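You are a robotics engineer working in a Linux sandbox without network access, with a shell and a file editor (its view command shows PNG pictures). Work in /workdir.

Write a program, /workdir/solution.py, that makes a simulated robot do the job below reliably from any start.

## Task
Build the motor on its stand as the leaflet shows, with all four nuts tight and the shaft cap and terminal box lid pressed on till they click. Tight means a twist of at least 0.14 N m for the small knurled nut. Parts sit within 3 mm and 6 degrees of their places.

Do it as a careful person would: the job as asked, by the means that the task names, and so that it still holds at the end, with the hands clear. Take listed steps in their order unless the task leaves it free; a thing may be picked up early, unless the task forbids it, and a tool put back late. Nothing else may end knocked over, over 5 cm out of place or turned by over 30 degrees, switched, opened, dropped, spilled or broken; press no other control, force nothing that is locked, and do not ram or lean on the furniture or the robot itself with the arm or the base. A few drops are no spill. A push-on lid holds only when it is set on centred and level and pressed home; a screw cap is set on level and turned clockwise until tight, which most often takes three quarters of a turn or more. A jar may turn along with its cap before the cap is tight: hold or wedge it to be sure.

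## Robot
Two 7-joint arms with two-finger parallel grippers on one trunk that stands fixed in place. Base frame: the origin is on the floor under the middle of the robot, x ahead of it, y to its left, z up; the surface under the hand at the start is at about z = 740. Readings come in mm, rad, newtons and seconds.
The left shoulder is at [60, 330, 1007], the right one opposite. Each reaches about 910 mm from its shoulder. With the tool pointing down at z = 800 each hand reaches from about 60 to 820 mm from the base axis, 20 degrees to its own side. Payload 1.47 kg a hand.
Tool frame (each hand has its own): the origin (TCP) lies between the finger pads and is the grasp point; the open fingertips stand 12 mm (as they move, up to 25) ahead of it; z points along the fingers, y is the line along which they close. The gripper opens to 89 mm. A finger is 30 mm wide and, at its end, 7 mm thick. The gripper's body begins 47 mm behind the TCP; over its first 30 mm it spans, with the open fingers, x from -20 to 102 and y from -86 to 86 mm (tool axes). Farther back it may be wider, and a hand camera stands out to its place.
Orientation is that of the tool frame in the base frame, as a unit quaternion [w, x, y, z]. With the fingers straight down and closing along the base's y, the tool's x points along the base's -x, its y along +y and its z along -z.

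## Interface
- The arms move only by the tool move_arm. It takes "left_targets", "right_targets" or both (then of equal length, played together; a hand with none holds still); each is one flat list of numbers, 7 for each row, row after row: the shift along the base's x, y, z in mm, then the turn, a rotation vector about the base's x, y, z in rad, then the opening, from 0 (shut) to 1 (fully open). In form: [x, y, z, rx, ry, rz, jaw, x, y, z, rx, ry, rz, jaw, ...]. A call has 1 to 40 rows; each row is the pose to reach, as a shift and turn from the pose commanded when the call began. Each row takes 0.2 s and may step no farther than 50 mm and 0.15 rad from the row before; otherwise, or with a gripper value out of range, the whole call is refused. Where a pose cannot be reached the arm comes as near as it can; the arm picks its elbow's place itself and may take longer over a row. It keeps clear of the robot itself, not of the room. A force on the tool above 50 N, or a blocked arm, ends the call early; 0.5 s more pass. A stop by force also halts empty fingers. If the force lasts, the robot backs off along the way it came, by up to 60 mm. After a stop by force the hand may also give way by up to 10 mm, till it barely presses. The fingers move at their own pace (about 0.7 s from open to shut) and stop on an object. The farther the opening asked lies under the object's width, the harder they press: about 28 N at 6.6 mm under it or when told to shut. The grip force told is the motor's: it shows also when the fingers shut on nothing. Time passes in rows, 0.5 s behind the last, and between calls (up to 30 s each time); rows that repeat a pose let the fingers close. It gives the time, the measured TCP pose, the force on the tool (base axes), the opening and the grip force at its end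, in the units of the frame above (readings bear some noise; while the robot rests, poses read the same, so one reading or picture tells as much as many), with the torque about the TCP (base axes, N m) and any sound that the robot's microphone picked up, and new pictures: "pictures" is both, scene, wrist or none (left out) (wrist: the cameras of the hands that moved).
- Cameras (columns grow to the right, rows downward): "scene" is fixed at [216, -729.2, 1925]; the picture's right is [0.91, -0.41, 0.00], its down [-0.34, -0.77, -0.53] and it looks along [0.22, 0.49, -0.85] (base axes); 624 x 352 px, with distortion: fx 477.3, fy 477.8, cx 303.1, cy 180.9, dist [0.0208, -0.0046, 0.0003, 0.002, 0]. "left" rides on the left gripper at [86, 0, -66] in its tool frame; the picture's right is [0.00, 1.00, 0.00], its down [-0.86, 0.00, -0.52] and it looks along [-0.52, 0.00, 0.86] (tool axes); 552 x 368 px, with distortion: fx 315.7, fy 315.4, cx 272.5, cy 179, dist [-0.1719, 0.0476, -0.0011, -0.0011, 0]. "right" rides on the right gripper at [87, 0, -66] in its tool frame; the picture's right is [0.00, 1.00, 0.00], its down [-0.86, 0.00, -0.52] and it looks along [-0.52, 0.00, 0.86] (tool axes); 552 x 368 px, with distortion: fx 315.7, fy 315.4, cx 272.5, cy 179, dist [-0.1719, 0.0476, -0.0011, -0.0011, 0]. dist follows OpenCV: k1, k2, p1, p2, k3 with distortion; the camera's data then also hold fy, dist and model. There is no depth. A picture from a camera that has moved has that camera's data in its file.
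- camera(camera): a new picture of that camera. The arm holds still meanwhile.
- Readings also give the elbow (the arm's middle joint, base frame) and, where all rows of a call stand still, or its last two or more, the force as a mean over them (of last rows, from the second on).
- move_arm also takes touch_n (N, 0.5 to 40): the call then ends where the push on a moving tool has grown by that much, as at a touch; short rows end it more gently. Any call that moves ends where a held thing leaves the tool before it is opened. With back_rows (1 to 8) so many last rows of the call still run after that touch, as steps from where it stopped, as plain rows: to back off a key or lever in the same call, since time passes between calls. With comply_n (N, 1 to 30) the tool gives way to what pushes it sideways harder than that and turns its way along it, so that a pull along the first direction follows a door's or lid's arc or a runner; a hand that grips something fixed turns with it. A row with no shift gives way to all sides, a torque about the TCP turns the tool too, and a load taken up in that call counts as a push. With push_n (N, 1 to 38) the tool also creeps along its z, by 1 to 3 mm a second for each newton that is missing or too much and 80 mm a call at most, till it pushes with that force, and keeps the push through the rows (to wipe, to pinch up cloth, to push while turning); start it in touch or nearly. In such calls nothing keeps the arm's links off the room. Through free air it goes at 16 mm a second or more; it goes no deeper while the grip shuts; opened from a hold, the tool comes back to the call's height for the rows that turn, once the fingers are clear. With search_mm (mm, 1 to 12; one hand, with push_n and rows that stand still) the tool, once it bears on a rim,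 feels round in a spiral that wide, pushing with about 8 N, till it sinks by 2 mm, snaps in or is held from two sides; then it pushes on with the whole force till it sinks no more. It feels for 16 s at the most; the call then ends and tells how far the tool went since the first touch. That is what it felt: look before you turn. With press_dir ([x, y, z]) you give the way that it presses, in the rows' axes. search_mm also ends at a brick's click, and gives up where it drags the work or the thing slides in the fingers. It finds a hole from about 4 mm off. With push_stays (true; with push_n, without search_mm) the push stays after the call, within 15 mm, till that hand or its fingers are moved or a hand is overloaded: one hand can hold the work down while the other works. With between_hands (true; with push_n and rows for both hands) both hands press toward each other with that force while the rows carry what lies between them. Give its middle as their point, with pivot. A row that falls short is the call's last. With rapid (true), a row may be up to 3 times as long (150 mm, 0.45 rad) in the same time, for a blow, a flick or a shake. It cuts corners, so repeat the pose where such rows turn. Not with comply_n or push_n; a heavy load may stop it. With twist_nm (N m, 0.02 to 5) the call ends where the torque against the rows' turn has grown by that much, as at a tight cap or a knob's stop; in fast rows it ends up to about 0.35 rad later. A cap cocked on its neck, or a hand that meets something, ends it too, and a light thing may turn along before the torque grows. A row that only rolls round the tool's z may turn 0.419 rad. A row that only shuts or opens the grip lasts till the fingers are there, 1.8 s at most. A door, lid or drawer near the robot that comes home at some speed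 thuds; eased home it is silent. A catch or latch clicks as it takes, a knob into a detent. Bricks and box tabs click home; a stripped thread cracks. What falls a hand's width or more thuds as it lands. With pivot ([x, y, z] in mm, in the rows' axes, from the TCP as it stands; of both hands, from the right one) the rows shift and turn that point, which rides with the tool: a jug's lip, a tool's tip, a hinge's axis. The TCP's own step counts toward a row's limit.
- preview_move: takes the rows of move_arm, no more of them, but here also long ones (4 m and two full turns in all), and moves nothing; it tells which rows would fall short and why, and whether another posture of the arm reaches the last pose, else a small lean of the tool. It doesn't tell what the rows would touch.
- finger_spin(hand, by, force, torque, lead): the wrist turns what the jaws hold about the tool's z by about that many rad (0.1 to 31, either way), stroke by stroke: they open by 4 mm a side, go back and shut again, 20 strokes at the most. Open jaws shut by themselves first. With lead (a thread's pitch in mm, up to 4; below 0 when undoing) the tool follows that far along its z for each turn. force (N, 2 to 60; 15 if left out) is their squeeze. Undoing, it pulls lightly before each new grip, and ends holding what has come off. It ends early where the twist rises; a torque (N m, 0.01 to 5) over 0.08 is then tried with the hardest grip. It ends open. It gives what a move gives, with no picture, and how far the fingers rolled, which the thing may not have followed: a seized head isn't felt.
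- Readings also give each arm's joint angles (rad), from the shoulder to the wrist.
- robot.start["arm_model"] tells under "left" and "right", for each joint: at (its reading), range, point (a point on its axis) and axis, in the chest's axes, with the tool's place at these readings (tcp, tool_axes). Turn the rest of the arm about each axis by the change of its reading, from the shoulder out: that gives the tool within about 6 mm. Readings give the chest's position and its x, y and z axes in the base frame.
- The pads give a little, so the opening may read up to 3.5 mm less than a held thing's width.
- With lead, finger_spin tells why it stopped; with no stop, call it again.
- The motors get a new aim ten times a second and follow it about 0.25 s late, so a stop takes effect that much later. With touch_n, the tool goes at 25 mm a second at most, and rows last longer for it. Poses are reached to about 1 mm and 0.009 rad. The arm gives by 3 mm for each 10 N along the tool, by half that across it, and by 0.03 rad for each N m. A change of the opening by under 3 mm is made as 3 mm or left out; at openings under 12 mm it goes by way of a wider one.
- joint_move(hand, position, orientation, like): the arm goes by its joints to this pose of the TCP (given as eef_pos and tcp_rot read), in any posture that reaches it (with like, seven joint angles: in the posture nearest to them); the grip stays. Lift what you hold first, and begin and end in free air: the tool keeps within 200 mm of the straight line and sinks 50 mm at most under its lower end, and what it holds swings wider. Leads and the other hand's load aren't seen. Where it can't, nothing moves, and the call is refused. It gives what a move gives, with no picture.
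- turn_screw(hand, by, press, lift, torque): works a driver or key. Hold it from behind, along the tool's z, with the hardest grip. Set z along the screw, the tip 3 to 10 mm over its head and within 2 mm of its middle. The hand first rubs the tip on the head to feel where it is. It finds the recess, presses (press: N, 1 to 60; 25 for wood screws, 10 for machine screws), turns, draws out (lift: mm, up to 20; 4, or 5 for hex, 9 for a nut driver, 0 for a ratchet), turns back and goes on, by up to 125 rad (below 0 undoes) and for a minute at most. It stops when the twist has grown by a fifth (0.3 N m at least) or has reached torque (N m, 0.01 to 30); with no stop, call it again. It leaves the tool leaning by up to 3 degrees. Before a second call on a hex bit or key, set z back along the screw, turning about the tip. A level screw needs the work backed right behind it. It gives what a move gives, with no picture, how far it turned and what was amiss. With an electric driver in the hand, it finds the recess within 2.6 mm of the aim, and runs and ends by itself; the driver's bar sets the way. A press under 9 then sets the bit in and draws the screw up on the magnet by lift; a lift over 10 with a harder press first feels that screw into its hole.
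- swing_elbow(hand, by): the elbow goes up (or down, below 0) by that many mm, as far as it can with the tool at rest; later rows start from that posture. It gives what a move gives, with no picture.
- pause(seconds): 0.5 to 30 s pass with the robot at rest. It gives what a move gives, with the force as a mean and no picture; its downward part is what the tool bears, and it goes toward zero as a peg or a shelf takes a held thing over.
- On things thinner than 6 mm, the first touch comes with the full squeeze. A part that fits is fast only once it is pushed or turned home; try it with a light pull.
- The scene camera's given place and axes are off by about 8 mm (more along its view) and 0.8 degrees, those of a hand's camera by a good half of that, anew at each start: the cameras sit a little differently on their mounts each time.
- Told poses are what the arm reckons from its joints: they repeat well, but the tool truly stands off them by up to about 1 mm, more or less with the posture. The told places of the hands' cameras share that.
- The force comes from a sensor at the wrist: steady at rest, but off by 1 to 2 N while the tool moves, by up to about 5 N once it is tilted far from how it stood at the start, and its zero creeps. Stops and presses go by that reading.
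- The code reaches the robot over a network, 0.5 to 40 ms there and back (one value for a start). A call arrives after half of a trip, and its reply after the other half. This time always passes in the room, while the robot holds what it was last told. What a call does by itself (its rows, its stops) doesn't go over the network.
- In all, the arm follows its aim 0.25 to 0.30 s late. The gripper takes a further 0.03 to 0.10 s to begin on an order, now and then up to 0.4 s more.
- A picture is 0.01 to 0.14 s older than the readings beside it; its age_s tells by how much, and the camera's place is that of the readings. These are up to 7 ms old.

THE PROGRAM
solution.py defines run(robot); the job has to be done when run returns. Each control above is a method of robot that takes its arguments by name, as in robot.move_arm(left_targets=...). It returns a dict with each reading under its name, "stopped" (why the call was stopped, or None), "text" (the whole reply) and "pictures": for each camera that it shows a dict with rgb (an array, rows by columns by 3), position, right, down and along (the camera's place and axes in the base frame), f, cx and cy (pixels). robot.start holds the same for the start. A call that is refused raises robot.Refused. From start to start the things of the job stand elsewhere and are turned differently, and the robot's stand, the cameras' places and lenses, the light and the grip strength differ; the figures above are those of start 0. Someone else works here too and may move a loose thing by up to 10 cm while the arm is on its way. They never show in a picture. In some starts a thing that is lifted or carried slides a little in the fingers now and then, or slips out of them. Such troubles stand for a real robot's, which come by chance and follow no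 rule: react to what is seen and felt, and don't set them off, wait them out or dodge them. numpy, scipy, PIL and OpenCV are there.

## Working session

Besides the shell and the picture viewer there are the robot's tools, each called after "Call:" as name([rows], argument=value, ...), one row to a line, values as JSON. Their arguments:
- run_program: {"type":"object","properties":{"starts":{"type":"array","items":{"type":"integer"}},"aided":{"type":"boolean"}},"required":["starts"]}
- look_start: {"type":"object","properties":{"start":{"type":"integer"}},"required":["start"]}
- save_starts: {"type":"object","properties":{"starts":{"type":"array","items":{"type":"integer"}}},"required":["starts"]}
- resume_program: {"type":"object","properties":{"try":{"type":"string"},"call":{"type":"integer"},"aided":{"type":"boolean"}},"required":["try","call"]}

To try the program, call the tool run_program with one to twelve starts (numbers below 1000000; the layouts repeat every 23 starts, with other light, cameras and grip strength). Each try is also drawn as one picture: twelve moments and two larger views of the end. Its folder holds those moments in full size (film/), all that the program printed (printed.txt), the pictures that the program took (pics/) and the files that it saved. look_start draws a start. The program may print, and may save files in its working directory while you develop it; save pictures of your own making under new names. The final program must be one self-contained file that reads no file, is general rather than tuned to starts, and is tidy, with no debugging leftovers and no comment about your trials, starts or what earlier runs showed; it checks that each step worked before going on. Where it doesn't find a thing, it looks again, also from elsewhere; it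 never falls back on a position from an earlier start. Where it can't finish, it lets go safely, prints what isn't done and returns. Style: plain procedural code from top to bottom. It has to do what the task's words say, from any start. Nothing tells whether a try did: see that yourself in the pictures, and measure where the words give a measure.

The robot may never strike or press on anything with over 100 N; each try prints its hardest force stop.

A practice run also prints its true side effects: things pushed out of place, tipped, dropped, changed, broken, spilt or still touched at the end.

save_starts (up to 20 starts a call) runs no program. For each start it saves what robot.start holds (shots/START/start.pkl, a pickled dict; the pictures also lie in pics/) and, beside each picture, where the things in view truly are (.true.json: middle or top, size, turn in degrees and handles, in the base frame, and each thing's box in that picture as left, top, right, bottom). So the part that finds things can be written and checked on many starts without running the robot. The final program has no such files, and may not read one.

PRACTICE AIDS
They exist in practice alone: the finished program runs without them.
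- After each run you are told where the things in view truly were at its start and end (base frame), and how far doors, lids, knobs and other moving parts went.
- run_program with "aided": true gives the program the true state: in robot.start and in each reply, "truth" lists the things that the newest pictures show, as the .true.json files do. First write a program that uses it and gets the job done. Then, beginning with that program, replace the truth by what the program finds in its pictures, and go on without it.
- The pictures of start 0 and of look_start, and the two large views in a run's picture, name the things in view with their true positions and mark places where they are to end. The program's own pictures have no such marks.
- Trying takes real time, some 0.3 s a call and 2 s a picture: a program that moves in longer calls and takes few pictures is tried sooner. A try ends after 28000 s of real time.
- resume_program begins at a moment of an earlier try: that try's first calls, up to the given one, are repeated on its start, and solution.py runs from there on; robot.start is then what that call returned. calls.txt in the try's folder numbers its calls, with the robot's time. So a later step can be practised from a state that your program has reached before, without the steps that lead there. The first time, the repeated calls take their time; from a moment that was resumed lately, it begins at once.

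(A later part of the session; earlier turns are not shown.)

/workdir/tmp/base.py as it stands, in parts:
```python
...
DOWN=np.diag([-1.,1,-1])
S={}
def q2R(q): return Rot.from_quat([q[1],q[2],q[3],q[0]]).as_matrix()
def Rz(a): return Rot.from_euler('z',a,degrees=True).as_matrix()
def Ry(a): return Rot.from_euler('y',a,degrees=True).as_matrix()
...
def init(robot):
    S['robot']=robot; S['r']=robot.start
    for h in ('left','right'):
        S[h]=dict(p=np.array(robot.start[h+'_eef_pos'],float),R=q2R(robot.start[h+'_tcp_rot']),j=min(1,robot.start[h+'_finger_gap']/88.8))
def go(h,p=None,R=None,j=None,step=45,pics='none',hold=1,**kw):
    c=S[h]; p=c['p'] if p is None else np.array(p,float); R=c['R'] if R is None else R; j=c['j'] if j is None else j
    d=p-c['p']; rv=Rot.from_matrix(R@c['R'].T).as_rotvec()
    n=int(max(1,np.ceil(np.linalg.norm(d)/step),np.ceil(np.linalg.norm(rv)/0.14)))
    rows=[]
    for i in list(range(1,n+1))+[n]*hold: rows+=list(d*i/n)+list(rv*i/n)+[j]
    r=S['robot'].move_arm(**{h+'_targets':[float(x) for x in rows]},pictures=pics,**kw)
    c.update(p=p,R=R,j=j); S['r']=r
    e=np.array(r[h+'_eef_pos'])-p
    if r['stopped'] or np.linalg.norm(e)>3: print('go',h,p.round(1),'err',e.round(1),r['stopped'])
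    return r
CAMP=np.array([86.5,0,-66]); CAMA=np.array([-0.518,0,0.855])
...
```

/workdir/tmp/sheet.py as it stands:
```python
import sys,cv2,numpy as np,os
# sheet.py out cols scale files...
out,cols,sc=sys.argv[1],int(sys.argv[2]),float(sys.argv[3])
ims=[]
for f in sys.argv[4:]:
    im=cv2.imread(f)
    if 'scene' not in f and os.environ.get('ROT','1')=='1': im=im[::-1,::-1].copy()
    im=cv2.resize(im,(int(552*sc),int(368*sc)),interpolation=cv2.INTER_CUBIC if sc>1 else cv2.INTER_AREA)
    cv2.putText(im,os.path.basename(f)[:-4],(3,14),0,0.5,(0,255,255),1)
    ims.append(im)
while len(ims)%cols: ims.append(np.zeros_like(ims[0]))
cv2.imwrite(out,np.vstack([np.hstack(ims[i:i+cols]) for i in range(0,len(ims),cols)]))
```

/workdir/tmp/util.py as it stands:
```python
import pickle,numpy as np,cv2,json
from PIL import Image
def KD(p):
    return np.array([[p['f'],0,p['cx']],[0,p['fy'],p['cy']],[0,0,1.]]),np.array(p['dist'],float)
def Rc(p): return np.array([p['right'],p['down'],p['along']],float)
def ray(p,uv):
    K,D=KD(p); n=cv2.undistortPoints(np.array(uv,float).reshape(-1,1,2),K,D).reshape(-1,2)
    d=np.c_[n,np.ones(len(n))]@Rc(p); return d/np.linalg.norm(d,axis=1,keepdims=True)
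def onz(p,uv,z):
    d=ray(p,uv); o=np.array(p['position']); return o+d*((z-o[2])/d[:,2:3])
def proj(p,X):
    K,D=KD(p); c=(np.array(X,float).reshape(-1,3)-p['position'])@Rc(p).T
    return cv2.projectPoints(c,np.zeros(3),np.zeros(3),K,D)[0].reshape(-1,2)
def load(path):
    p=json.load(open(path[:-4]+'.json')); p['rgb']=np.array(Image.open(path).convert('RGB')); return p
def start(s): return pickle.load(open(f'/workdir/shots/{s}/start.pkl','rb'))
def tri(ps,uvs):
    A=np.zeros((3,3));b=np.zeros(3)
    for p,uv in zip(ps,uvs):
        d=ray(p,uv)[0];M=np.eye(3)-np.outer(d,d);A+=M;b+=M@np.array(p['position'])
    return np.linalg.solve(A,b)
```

View /workdir/tmp/a.png

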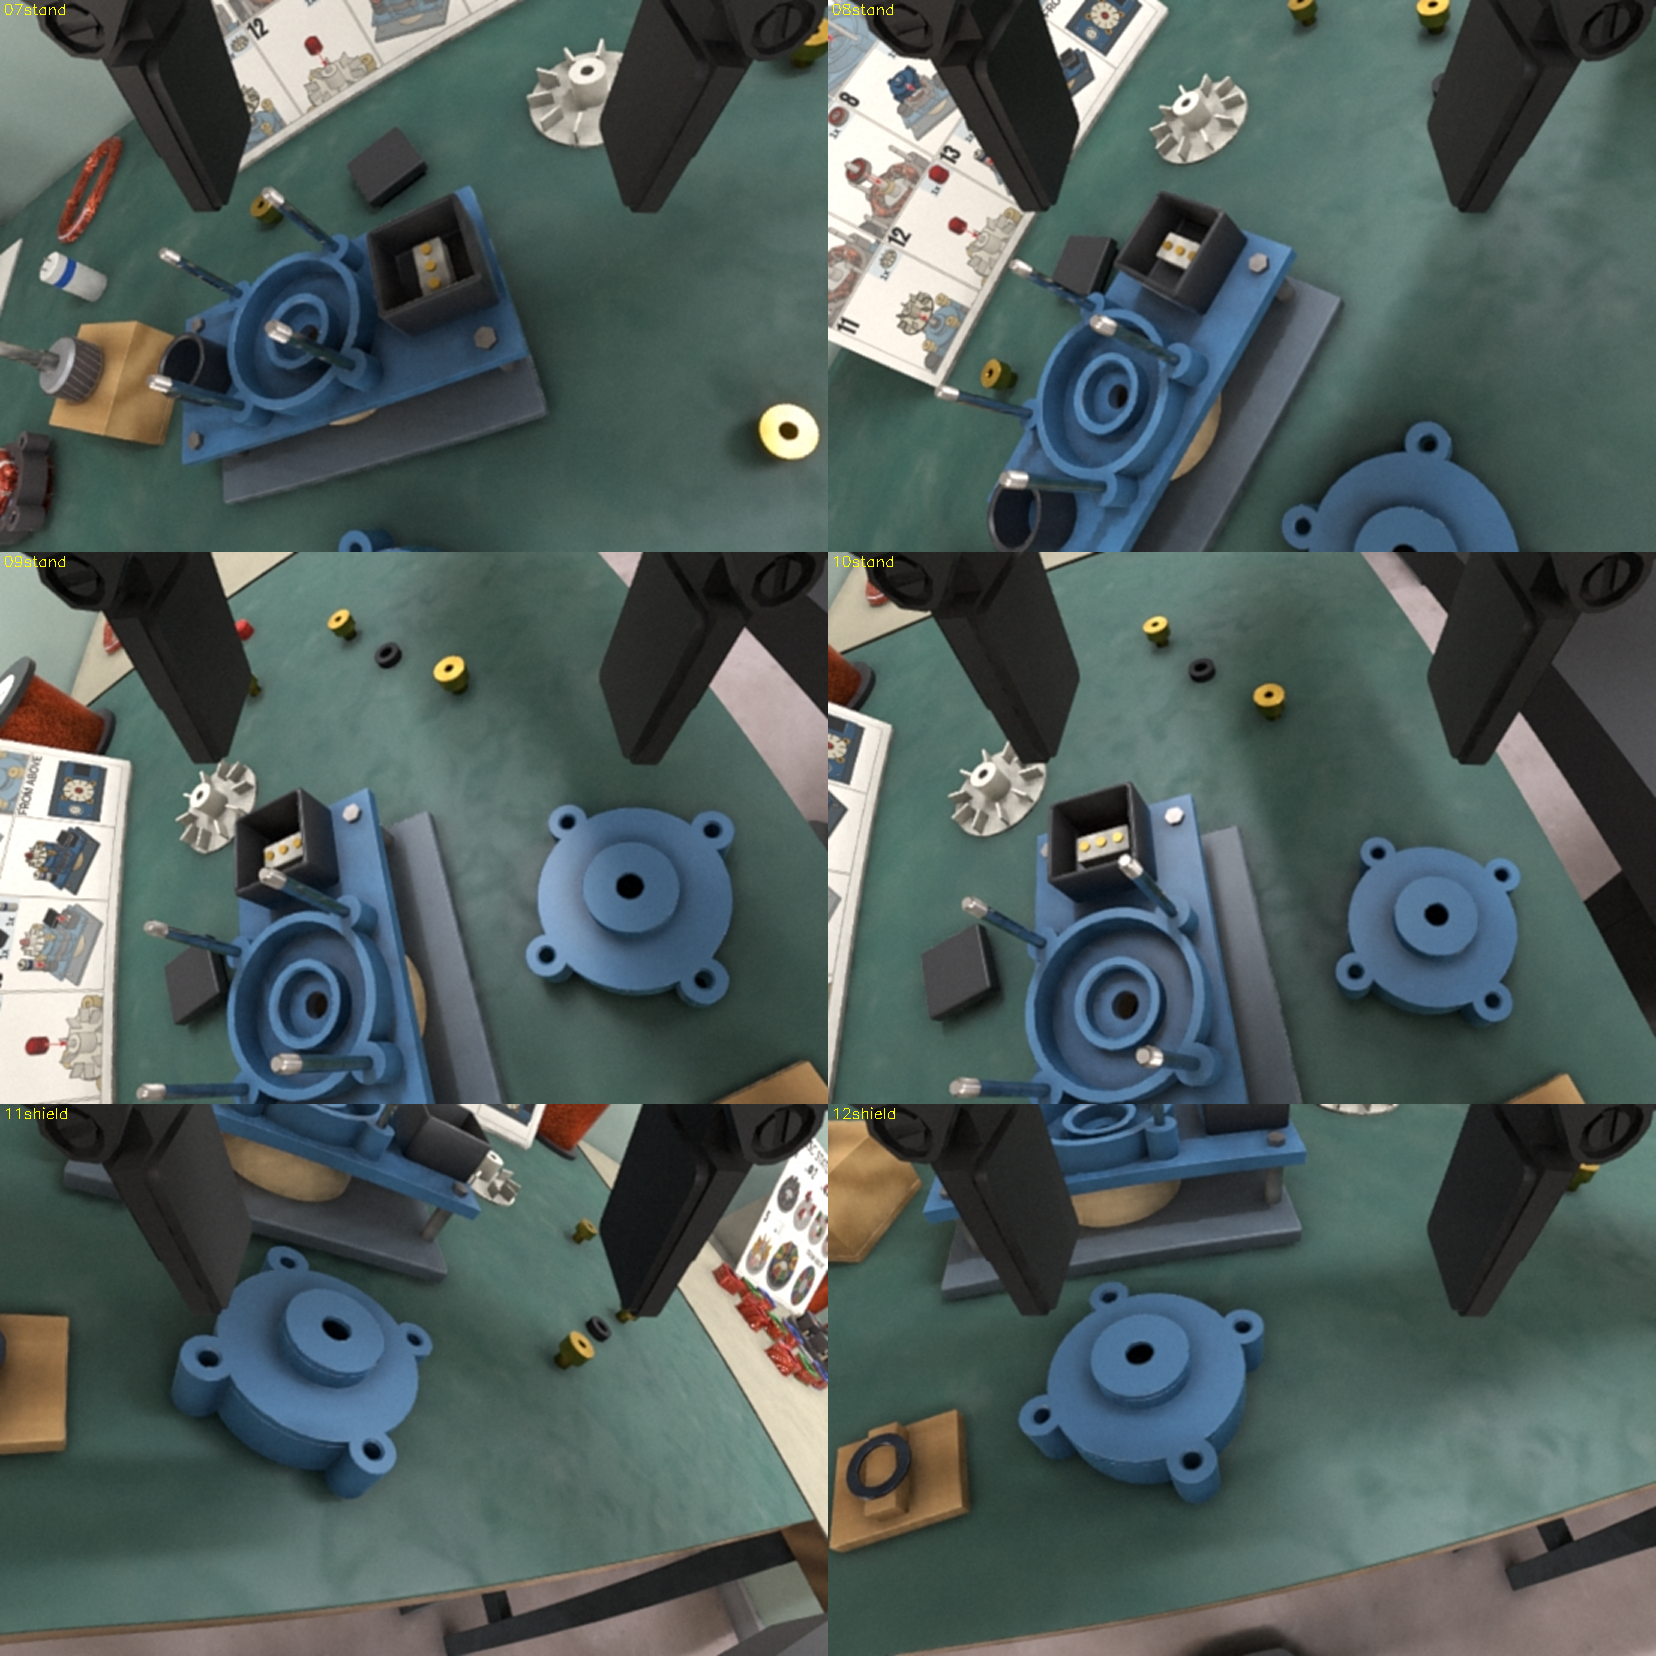

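View /workdir/tmp/b.png

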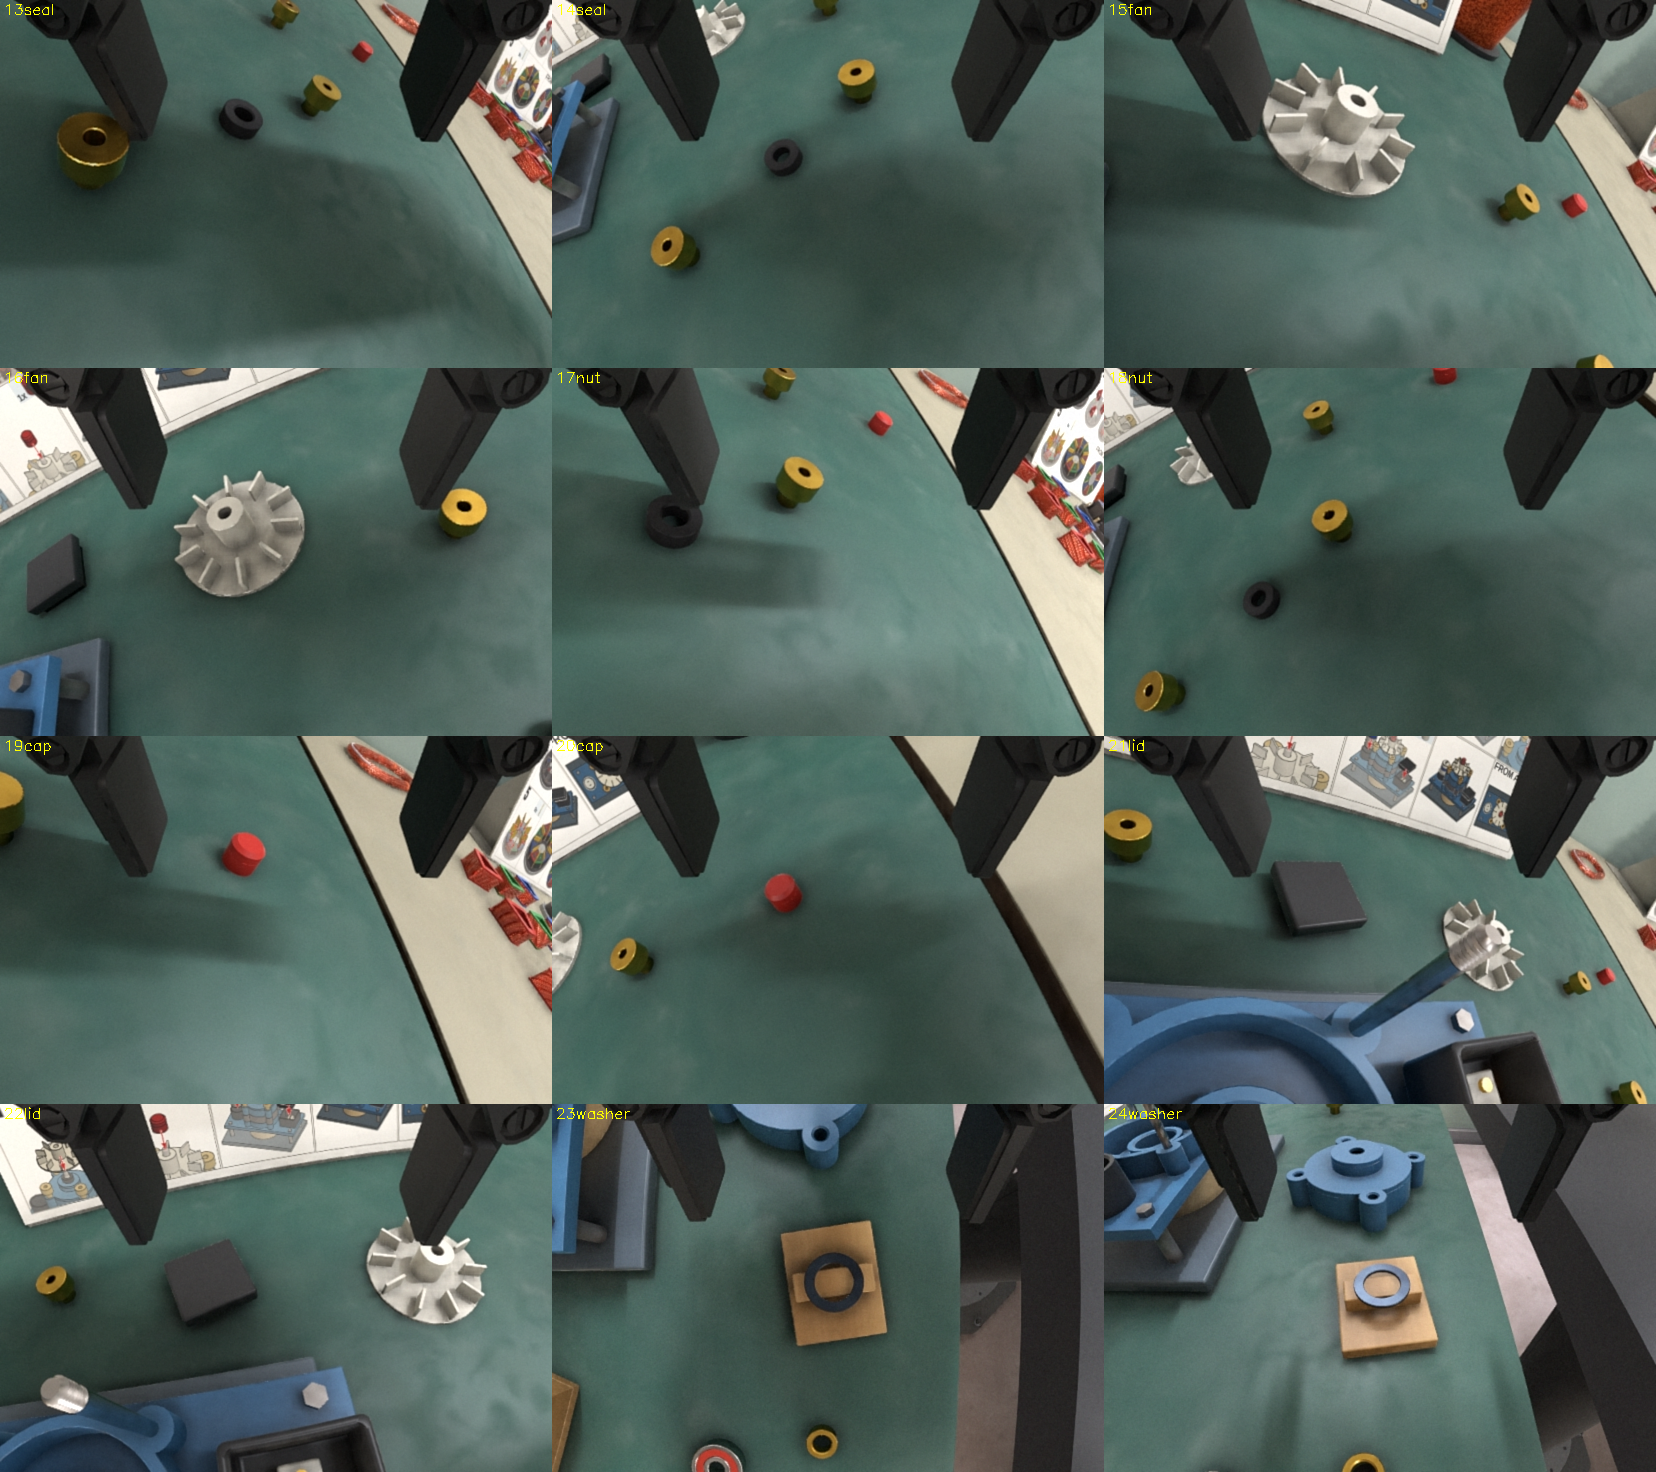

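```bash
cd /workdir/tmp; cat > ba.py <<'E'
from util import *
import glob
from scipy.optimize import least_squares
from scipy.spatial.transform import Rotation as Rot
def corr(p,x):
    q=dict(p); R=Rc(p); q['position']=np.array(p['position'])+x[:3]@R
    Rn=Rot.from_rotvec(x[3:6]).as_matrix().T@R
    q['right'],q['down'],q['along']=Rn
    if len(x)>6: q['f']=p['f']*(1+x[6]);q['fy']=p['fy']*(1+x[6])
    if len(x)>7: q['cx']=p['cx']+x[7];q['cy']=p['cy']+x[8]
    return q
def calib(P,n=6):
    sift=cv2.SIFT_create(contrastThreshold=0.02,enable_precise_upscale=True)
    F=[sift.detectAndCompute(cv2.cvtColor(p['rgb'],cv2.COLOR_RGB2GRAY),None) for p in P]
    M=[]
    def res1(a,b,ua,ub):
        da,db=ray(a,ua),ray(b,ub); t=np.array(b['position'])-a['position']
        na=np.cross(t,da); nb=np.cross(t,db)
        return (na*db).sum(1)/np.sqrt((na**2).sum(1)+(nb**2).sum(1))*316
    for i in range(len(P)):
        for j in range(i+1,len(P)):
            if np.linalg.norm(np.array(P[i]['position'])-P[j]['position'])<30: continue
            m=[a for a,b in cv2.BFMatcher().knnMatch(F[i][1],F[j][1],k=2) if a.distance<0.7*b.distance]
            if len(m)<8: continue
            ua=np.array([F[i][0][a.queryIdx].pt for a in m]);ub=np.array([F[j][0][a.trainIdx].pt for a in m])
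            k=(np.linalg.norm(ua-ub,axis=1)>3)&(abs(res1(P[i],P[j],ua,ub))<12)
            if k.sum()>=6: M.append((i,j,ua[k][:60],ub[k][:60]))
    def res(x):
        Q=[corr(p,x) for p in P]
        return np.concatenate([res1(Q[i],Q[j],a,b) for i,j,a,b in M])
    s=least_squares(res,np.zeros(n),loss='soft_l1',f_scale=0.5,x_scale=[1,1,1,.003,.003,.003,.003,1,1][:n])
    s=least_squares(res,s.x,loss='cauchy',f_scale=0.5,x_scale=[1,1,1,.003,.003,.003,.003,1,1][:n])
    print(len(M),len(s.fun),np.median(abs(s.fun)),s.x.round(4))
    return s.x
if __name__=='__main__':
    P=[load(f) for f in sorted(glob.glob('../runs/004_start10/pics/*right.png'))]
    L=pickle.load(open('../runs/005_start10/log.pkl','rb'))
    P+=[l['pic'] for l in L if l['h']=='right']
    calib(P,6);calib(P,7);calib(P,9)
    for l in L[:3]+L[23:26]:
        q=l['q'];R=Rot.from_quat([q[1],q[2],q[3],q[0]]).as_matrix()
        print(l['h'],((l['pic']['position']-l['p'])@R).round(2),(Rc(l['pic'])@R).round(4).tolist())
E
python3 ba.py; python3 - <<'E'
from util import *
for s in [20,21,22]:
    T={}
    for c in ['scene','left','right']:
        for t in json.load(open(f'/workdir/shots/{s}/pics/000_{c}.true.json'))['things']:
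            T[(t['name'],tuple(t['centre']))]=t
    print(s,len(T),'; '.join(f"{k[0].split()[-1]} {int(k[1][0])},{int(k[1][1])}"+(f" y{t['yaw']:.0f} z{t['foot_top_z'][0]}" if 'stand' in k[0] else '') for k,t in T.items()))
L=pickle.load(open('../runs/005_start10/log.pkl','rb'))
T={}
for l in L:
    for t in l['truth']: T[t['name']]=t
for n,t in T.items(): print(t)
E
```

```text
247 7694 0.2886511469836218 [ 9.8420e-01  6.6865e+00  6.9320e-01 -1.1000e-03  6.0000e-03 -3.5000e-03]
247 7694 0.2803418504819134 [ 1.0897e+00  6.9615e+00  1.8892e+00 -4.0000e-04  5.6000e-03 -3.5000e-03
 -3.9000e-03]
247 7694 0.26153766724702876 [ 1.0508e+00  6.0555e+00  1.4336e+00  4.3000e-03  5.5000e-03 -3.5000e-03
 -2.4000e-03 -3.5300e-02 -2.2385e+00]
right [ 87.75  -0.25 -66.75] [[-0.0009, 1.0, -0.0025], [-0.8562, -0.0021, -0.5166], [-0.5166, 0.0017, 0.8562]]
right [ 87.99  -0.21 -66.37] [[-0.0007, 1.0, -0.001], [-0.8566, -0.0011, -0.516], [-0.516, 0.0006, 0.8566]]
right [ 87.53  -0.27 -66.22] [[-0.001, 1.0, -0.0015], [-0.8558, -0.0016, -0.5173], [-0.5174, 0.0007, 0.8558]]
left [ 86.31   0.7  -65.97] [[-0.0002, 1.0, 0.001], [-0.856, 0.0004, -0.5169], [-0.5169, -0.001, 0.856]]
left [ 85.98   0.95 -66.43] [[-0.0002, 1.0, 0.0013], [-0.8571, 0.0005, -0.515], [-0.515, -0.0012, 0.8572]]
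left [ 86.59   1.24 -66.28] [[-0.0012, 1.0, 0.0007], [-0.8562, -0.0006, -0.5166], [-0.5167, -0.0012, 0.8561]]
20 16 stand 479,-8 y37 z740.0; washer 386,184; bearing 443,352; stator 506,183; rotor 528,315; spacer 720,108; bearing 352,344; shield 436,-200; seal 451,-432; fan 480,-351; capacitor 672,203; nut 325,-243; nut 336,-180; nut 628,-298; nut 702,-252; cap 600,-407
21 16 stand 504,80 y-180 z740.0; washer 361,277; bearing 339,468; stator 587,239; rotor 501,424; spacer 474,306; bearing 439,193; shield 400,-93; seal 508,-245; fan 692,-224; capacitor 678,-2; nut 571,-58; nut 330,56; nut 565,-330; nut 646,-128; cap 422,-206
22 16 stand 569,-71 y-91 z740.0; washer 474,167; bearing 394,178; stator 371,-33; rotor 658,163; spacer 375,133; bearing 491,264; shield 420,-174; seal 561,-347; fan 720,-217; capacitor 695,-22; nut 681,-477; nut 358,54; nut 389,-302; nut 438,-428; cap 500,-474
{'name': 'motor flange stand', 'centre': [479.0, -13.0, 798.0], 'size': [204.0, 130.0, 117.0], 'yaw': -91.0, 'tilt': 0, 'foot_top_z': [740.0, 857.0]}
{'name': 'preload washer', 'centre': [311.0, 98.0, 759.0], 'size': [29.0, 28.0, 2.0], 'yaw': -81.0, 'tilt': 0, 'foot_top_z': [758.0, 760.0]}
{'name': 'ball bearing', 'centre': [378.0, 203.0, 744.0], 'size': [30.0, 30.0, 9.0], 'yaw': -46.0, 'tilt': 0, 'foot_top_z': [740.0, 749.0]}
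{'name': 'fan motor stator', 'centre': [468.0, 342.0, 762.0], 'size': [82.0, 82.0, 44.0], 'yaw': -82.0, 'tilt': 0, 'foot_top_z': [740.0, 784.0]}
{'name': 'cage rotor', 'centre': [521.0, 184.0, 822.0], 'size': [43.0, 43.0, 146.0], 'yaw': -110.0, 'tilt': 0, 'foot_top_z': [749.0, 895.0]}
{'name': 'brass spacer', 'centre': [318.0, 186.0, 744.0], 'size': [17.0, 17.0, 8.0], 'yaw': -53.0, 'tilt': 0, 'foot_top_z': [740.0, 748.0]}
{'name': 'rear end shield', 'centre': [331.0, -19.0, 757.0], 'size': [82.0, 82.0, 35.0], 'yaw': -28.0, 'tilt': 0, 'foot_top_z': [740.0, 775.0]}
{'name': 'shaft seal', 'centre': [414.0, -262.0, 744.0], 'size': [21.0, 21.0, 8.0], 'yaw': 68.0, 'tilt': 0, 'foot_top_z': [740.0, 748.0]}
{'name': 'cooling fan', 'centre': [587.0, -203.0, 752.0], 'size': [80.0, 76.0, 24.0], 'yaw': -108.0, 'tilt': 0, 'foot_top_z': [740.0, 764.0]}
{'name': 'run capacitor', 'centre': [661.0, 280.0, 771.0], 'size': [30.0, 30.0, 63.0], 'yaw': -110.0, 'tilt': 0, 'foot_top_z': [740.0, 803.0]}
{'name': 'small knurled nut', 'centre': [372.0, -198.0, 750.0], 'size': [21.0, 20.0, 21.0], 'yaw': -137.0, 'tilt': 0, 'foot_top_z': [740.0, 761.0]}
{'name': 'terminal box lid', 'centre': [602.0, -62.0, 748.0], 'size': [46.0, 46.0, 16.0], 'yaw': -75.0, 'tilt': 0, 'foot_top_z': [740.0, 756.0]}
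{'name': 'shaft cap', 'centre': [559.0, -420.0, 747.0], 'size': [18.0, 18.0, 15.0], 'yaw': -39.0, 'tilt': 0, 'foot_top_z': [740.0, 755.0]}
{'name': 'washer rest', 'centre': [311.0, 98.0, 749.0], 'size': [60.0, 48.0, 18.0], 'yaw': -81.0, 'tilt': 0, 'foot_top_z': [740.0, 758.0]}
{'name': 'rotor holder', 'centre': [521.0, 184.0, 765.0], 'size': [80.0, 80.0, 50.0], 'yaw': -110.0, 'tilt': 0, 'foot_top_z': [740.0, 790.0]}
```

```bash
cd /workdir; python3 - <<'E'
s=open('tmp/base.py').read()
s=s.replace("""    if r['stopped'] or np.linalg.norm(e)>3: print('go',h,p.round(1),'err',e.round(1),r['stopped'])""","""    Rm=q2R(r[h+'_tcp_rot']); er=Rot.from_matrix(Rm@R.T).as_rotvec()
    if r['stopped'] or np.linalg.norm(e)>3 or np.linalg.norm(er)>0.03:
        print('go',h,p.round(1),'err',e.round(1),er.round(3),r['stopped']); c.update(p=p+e,R=Rm)""")
open('tmp/base.py','w').write(s)
E
cat tmp/base.py > solution.py; cat >> solution.py <<'E'
import os,time
LOG=[]
def rec(tag,h):
    r=S['robot'].camera(camera=h)
    m=S['r']
    LOG.append(dict(tag=tag,h=h,pic=r['pictures'][h],p=m[h+'_eef_pos'],q=m[h+'_tcp_rot'],j=m[h+'_joint angles'],gap=m[h+'_finger_gap'],truth=r.get('truth'),cmd=dict(S[h]),keys=list(r.keys())))
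def shot(tag,h,target,dist,yaw=0,pitch=0):
    R=Rz(yaw)@Ry(-pitch)@DOWN
    go(h,np.array(target,float)-R@(CAMP+CAMA*dist),R,hold=2); rec(tag,h)
def up(h,z=1000):
    p=S[h]['p'].copy(); p[2]=z; go(h,p)
def run(robot):
    init(robot)
    go('right',[400,-450,1100])
    h='left'
    go(h,[450,100,1000],Rz(20)@DOWN)
    for k in range(8):
        r=go(h,S[h]['p']+[0.3,0,0]) if k<4 else go(h,S[h]['p']-[0.3,0,0]) 
        print((np.array(r[h+'_eef_pos'])-S[h]['p']).round(2),r[h+'_tcp_rot'],r[h+'_joint angles'])
    for k in range(3):
        r=robot.pause(seconds=0.5);print((np.array(r[h+'_eef_pos'])-S[h]['p']).round(2),r[h+'_tcp_rot'],r[h+'_joint angles'])
    for j in (0.5,0.25,0,1):
        go(h,j=j,hold=4); rec('fing',h)
    C=[479,-13,800]
    t=time.time()
    for yaw,pitch,d in [(0,-31,200),(0,0,200),(0,20,200),(45,0,200),(90,0,200),(135,0,200),(180,0,200),(225,0,200),(270,0,200),(270,25,220)]:
        shot('stand',h,C,d,yaw,pitch)
    print('time',time.time()-t)
    up(h); go(h,R=Rz(180)@DOWN); go(h,R=Rz(40)@DOWN)
    for n,P in [('bearing',[341,280,744]),('stator',[468,342,762]),('spacer',[318,186,744]),('capac',[661,280,771]),('rotor',[521,184,835])]:
        up(h)
        go(h,[P[0],P[1],1000],Rz(20)@DOWN)
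        d=dict(stator=170,rotor=210,capac=170).get(n,140)
        shot(n,h,P,d,20,-31);shot(n,h,P,d+10,20,0);shot(n,h,P,d+20,20,20)
    pickle.dump(LOG,open('log.pkl','wb'))
E
```

```text
(no output)
```

Call:
run_program(starts=[10])

```text
start 10: the program ran to its end; ended at 93 s after 84 calls; force stops 0; side effects: none; picture: runs/006_start10/film.png
truly, at the start (base frame, mm): motor flange stand middle [479.0, -13.0, 798.0], turned -91.0 degrees; preload washer middle [311.0, 98.0, 759.0], turned -81.0 degrees; ball bearing middle [341.0, 280.0, 744.0], turned -140.0 degrees; fan motor stator middle [468.0, 342.0, 762.0], turned -82.0 degrees; cage rotor middle [521.0, 184.0, 822.0], turned -110.0 degrees; brass spacer middle [318.0, 186.0, 744.0], turned -53.0 degrees; ball bearing middle [378.0, 203.0, 744.0], turned -46.0 degrees; rear end shield middle [331.0, -19.0, 757.0], turned -28.0 degrees; shaft seal middle [414.0, -262.0, 744.0], turned 68.0 degrees; cooling fan middle [587.0, -203.0, 752.0], turned -108.0 degrees; run capacitor middle [661.0, 280.0, 771.0], turned -110.0 degrees; small knurled nut middle [619.0, 39.0, 750.0], turned 8.0 degrees; small knurled nut middle [442.0, -316.0, 750.0], turned -29.0 degrees; small knurled nut middle [547.0, -317.0, 750.0], turned 54.0 degrees; small knurled nut middle [372.0, -198.0, 750.0], turned -138.0 degrees; shaft cap middle [559.0, -420.0, 747.0], turned -39.0 degrees
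truly, at the end (base frame, mm): motor flange stand middle [479.0, -13.0, 798.0], turned -91.0 degrees; preload washer middle [311.0, 98.0, 759.0], turned -81.0 degrees; ball bearing middle [341.0, 280.0, 744.0], turned -140.0 degrees; fan motor stator middle [468.0, 342.0, 762.0], turned -82.0 degrees; cage rotor middle [521.0, 184.0, 822.0], turned -110.0 degrees; brass spacer middle [318.0, 186.0, 744.0], turned -53.0 degrees; ball bearing middle [378.0, 203.0, 744.0], turned -46.0 degrees; rear end shield middle [331.0, -19.0, 757.0], turned -28.0 degrees; shaft seal middle [414.0, -262.0, 744.0], turned 68.0 degrees; cooling fan middle [587.0, -203.0, 752.0], turned -108.0 degrees; run capacitor middle [661.0, 280.0, 771.0], turned -110.0 degrees; small knurled nut middle [619.0, 39.0, 750.0], turned 8.0 degrees; small knurled nut middle [442.0, -316.0, 750.0], turned -29.0 degrees; small knurled nut middle [547.0, -317.0, 750.0], turned 54.0 degrees; small knurled nut middle [372.0, -198.0, 750.0], turned -138.0 degrees; shaft cap middle [559.0, -420.0, 747.0], turned -39.0 degrees
[-0.4  0.3  0.1] [-0.001, -0.173, 0.985, 0.001] [0.895, -0.08, -0.353, 2.028, -0.028, 1.19, -2.239]
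[0.3 0.2 0.2] [-0.001, -0.173, 0.985, 0.001] [0.895, -0.077, -0.353, 2.025, -0.028, 1.192, -2.241]
[-0.1  0.2  0.1] [-0.001, -0.173, 0.985, 0.001] [0.895, -0.077, -0.353, 2.025, -0.028, 1.192, -2.241]
[-0.4  0.2  0.1] [-0.001, -0.173, 0.985, 0.001] [0.895, -0.077, -0.353, 2.025, -0.028, 1.192, -2.241]
[-0.1  0.2  0.1] [-0.001, -0.173, 0.985, 0.001] [0.895, -0.077, -0.353, 2.025, -0.028, 1.192, -2.241]
[0.2 0.2 0.1] [-0.001, -0.173, 0.985, 0.001] [0.895, -0.077, -0.353, 2.025, -0.028, 1.192, -2.241]
[-0.4  0.5  0.1] [-0.001, -0.173, 0.985, 0.001] [0.895, -0.08, -0.353, 2.028, -0.028, 1.19, -2.239]
[0.1 0.5 0.1] [-0.001, -0.173, 0.985, 0.001] [0.895, -0.08, -0.353, 2.028, -0.028, 1.19, -2.239]
[0.1 0.5 0.1] [-0.001, -0.173, 0.985, 0.001] [0.895, -0.08, -0.353, 2.028, -0.028, 1.19, -2.239]
[0.1 0.5 0.1] [-0.001, -0.173, 0.985, 0.001] [0.895, -0.08, -0.353, 2.028, -0.028, 1.19, -2.239]
[0.  0.5 0.1] [-0.001, -0.173, 0.985, 0.001] [0.895, -0.08, -0.353, 2.028, -0.028, 1.19, -2.239]
time 31.59597682952881
go left [698.1 293.5 839.8] err [-13.   -4.6  57.2] [ 0.065 -0.185  0.001] None
```

```bash
cd /workdir; python3 - <<'E'
import pickle,numpy as np,cv2
from scipy.spatial.transform import Rotation as Rot
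L=pickle.load(open('runs/006_start10/log.pkl','rb'))
import os; os.makedirs('tmp/c6',exist_ok=True)
print(L[0]['keys'])
for i,l in enumerate(L):
    q=l['q'];R=Rot.from_quat([q[1],q[2],q[3],q[0]]).as_matrix()
    p=l['pic']
    print(i,l['tag'],(l['p']-l['cmd']['p']).round(1),np.degrees(Rot.from_matrix(R@l['cmd']['R'].T).as_rotvec()).round(2),((p['position']-l['p'])@R).round(1),np.round(l['j'],2),l['gap'])
    cv2.imwrite(f'tmp/c6/{i:02d}{l["tag"]}.png',l['pic']['rgb'][:,:,::-1])
E
python3 tmp/sheet.py tmp/a.png 3 1 tmp/c6/1[4-9]* tmp/c6/2* tmp/c6/0[0-2]*
```

```text
['stopped', 'text', 'taken', 'pictures']
0 fing [0.1 0.5 0.1] [ 0.09  0.13 -0.08] [ 85.7  -0.2 -66.6] [ 0.9  -0.08 -0.35  2.03 -0.03  1.19 -2.24] 44.4
1 fing [0.1 0.5 0.1] [ 0.09  0.13 -0.08] [ 85.7  -0.2 -66.6] [ 0.9  -0.08 -0.35  2.03 -0.03  1.19 -2.24] 22.4
2 fing [0.1 0.5 0.1] [ 0.09  0.13 -0.08] [ 85.7  -0.2 -66.6] [ 0.9  -0.08 -0.35  2.03 -0.03  1.19 -2.24] 0.0
3 fing [0.  0.5 0.1] [ 0.09  0.13 -0.08] [ 85.6  -0.3 -66.6] [ 0.9  -0.08 -0.35  2.03 -0.03  1.19 -2.24] 88.8
4 stand [-0.3  0.3 -0.2] [ 0.14 -0.15  0.08] [ 85.7  -0.5 -66.7] [ 0.63  0.89 -0.22  0.93  0.4   1.82 -2.68] 88.8
5 stand [ 0.   0.7 -0.1] [ 0.    0.   -0.23] [ 85.6  -0.2 -66.2] [ 1.03  0.27 -0.35  1.91  0.11  0.99 -2.52] 88.8
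6 stand [-0.6  0.  -0.2] [-0.15 -0.15  0.21] [ 85.6  -0.1 -65.8] [ 1.2   0.07 -0.38  2.27 -0.42  0.6  -1.99] 88.8
7 stand [0.1 0.4 0.4] [ 0.04 -0.11 -0.08] [ 85.8  -0.7 -66.3] [ 1.11  0.32 -0.43  1.85  0.15  1.01 -1.75] 88.8
8 stand [ 0.1  0.  -0.3] [0.   0.16 0.16] [ 86.8  -0.9 -66.2] [ 1.15  0.37 -0.51  1.79  0.21  1.03 -1.  ] 88.8
9 stand [-0.2 -0.3  0.1] [-0.17  0.19 -0.03] [ 87.2  -0.7 -66.2] [ 1.24  0.42 -0.64  1.76  0.29  1.06 -0.29] 88.8
10 stand [-0.5  0.2 -0.4] [-0.23  0.11 -0.11] [ 87.3   0.1 -66.6] [ 1.35  0.45 -0.79  1.78  0.37  1.06  0.42] 88.8
11 stand [0.  0.5 0.2] [-0.06 -0.15 -0.08] [ 86.7   1.  -66.2] [ 1.48  0.47 -0.96  1.83  0.44  1.07  1.14] 88.8
12 stand [ 0.2  0.3 -0.1] [-0.16 -0.32 -0.16] [ 86.2   0.9 -66. ] [ 1.63  0.52 -1.13  1.88  0.53  1.08  1.87] 88.8
13 stand [0.  0.  0.5] [ 0.01 -0.14  0.11] [ 86.2   1.1 -66.3] [ 1.54  0.17 -1.13  2.22  0.79  0.82  1.46] 88.8
14 bearing [ 0.  -0.2  0.5] [0.18 0.01 0.03] [ 85.8  -0.6 -66.8] [ 1.92 -0.72 -1.9   2.3  -0.48  1.19 -2.36] 88.8
15 bearing [0.3 0.2 0. ] [ 0.13 -0.09  0.15] [ 85.5  -0.4 -66.5] [ 1.18 -0.56 -1.15  2.81 -0.79  0.75 -2.06] 88.8
16 bearing [0.1 0.3 0.1] [ 0.06 -0.01  0.25] [ 85.8  -0.1 -65.8] [ 0.85 -0.68 -0.76  3.07 -1.24  0.65 -1.59] 88.8
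17 stator [ 0.1 -0.2 -0.3] [-0.04 -0.03  0.09] [ 85.8  -0.7 -66.8] [ 2.18 -0.86 -2.05  1.72 -0.49  1.52 -2.48] 88.8
18 stator [-0.2  0.2 -0.3] [0.09 0.13 0.04] [ 85.5  -0.7 -66.5] [ 1.48 -0.41 -1.48  2.43 -0.56  0.84 -2.39] 88.8
19 stator [-0.1  0.6 -0.1] [ 0.15 -0.08 -0.21] [ 85.6  -0.8 -66.2] [ 0.92 -0.46 -0.97  2.77 -1.09  0.54 -1.94] 88.8
20 spacer [0.1 0.5 0.5] [-0.12  0.07 -0.13] [ 85.5  -0.5 -66.8] [ 1.23  0.4  -1.01  2.35  0.65  1.19 -3.06] 88.8
21 spacer [-0.1  0.4  0.1] [-0.23 -0.04  0.15] [ 85.9  -0.4 -66.1] [ 1.22 -0.34 -0.81  2.82 -0.44  0.6  -1.99] 88.8
22 spacer [-0.3  0.2 -0.1] [ 0.08 -0.12  0.25] [ 85.6  -0.6 -66. ] [ 1.   -0.44 -0.37  2.98 -0.93  0.57 -1.35] 88.8
23 capac [0. 0. 0.] [0. 0. 0.] [ 85.9  -0.5 -67. ] [ 0.13  1.2  -0.63  0.39  0.68  1.95 -2.87] 88.8
24 capac [-0.5  0.1  0.6] [-0.11 -0.02  0.04] [ 86.   -0.5 -66.2] [ 0.48  0.58 -0.48  1.63  0.31  1.01 -2.9 ] 88.8
25 capac [-0.8  0.1  0.7] [ 0.19 -0.1   0.27] [ 85.6  -0.5 -66. ] [ 0.78  0.34 -0.64  2.14  0.05  0.42 -2.63] 88.8
26 rotor [ 0.2 -0.1 -0.2] [ 0.1   0.11 -0.19] [ 85.8  -0.4 -66.7] [ 0.53  0.67 -0.6   1.27  0.52  1.84 -2.85] 88.8
27 rotor [-0.6  0.3  0.2] [0.21 0.15 0.04] [ 85.5  -0.5 -66.6] [ 1.02 -0.02 -0.67  2.08 -0.01  1.08 -2.44] 88.8
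28 rotor [-0.4  0.8  0.4] [0.07 0.02 0.12] [ 85.5  -0.7 -66. ] [ 1.05 -0.3  -0.51  2.44 -0.58  0.83 -1.87] 88.8
```

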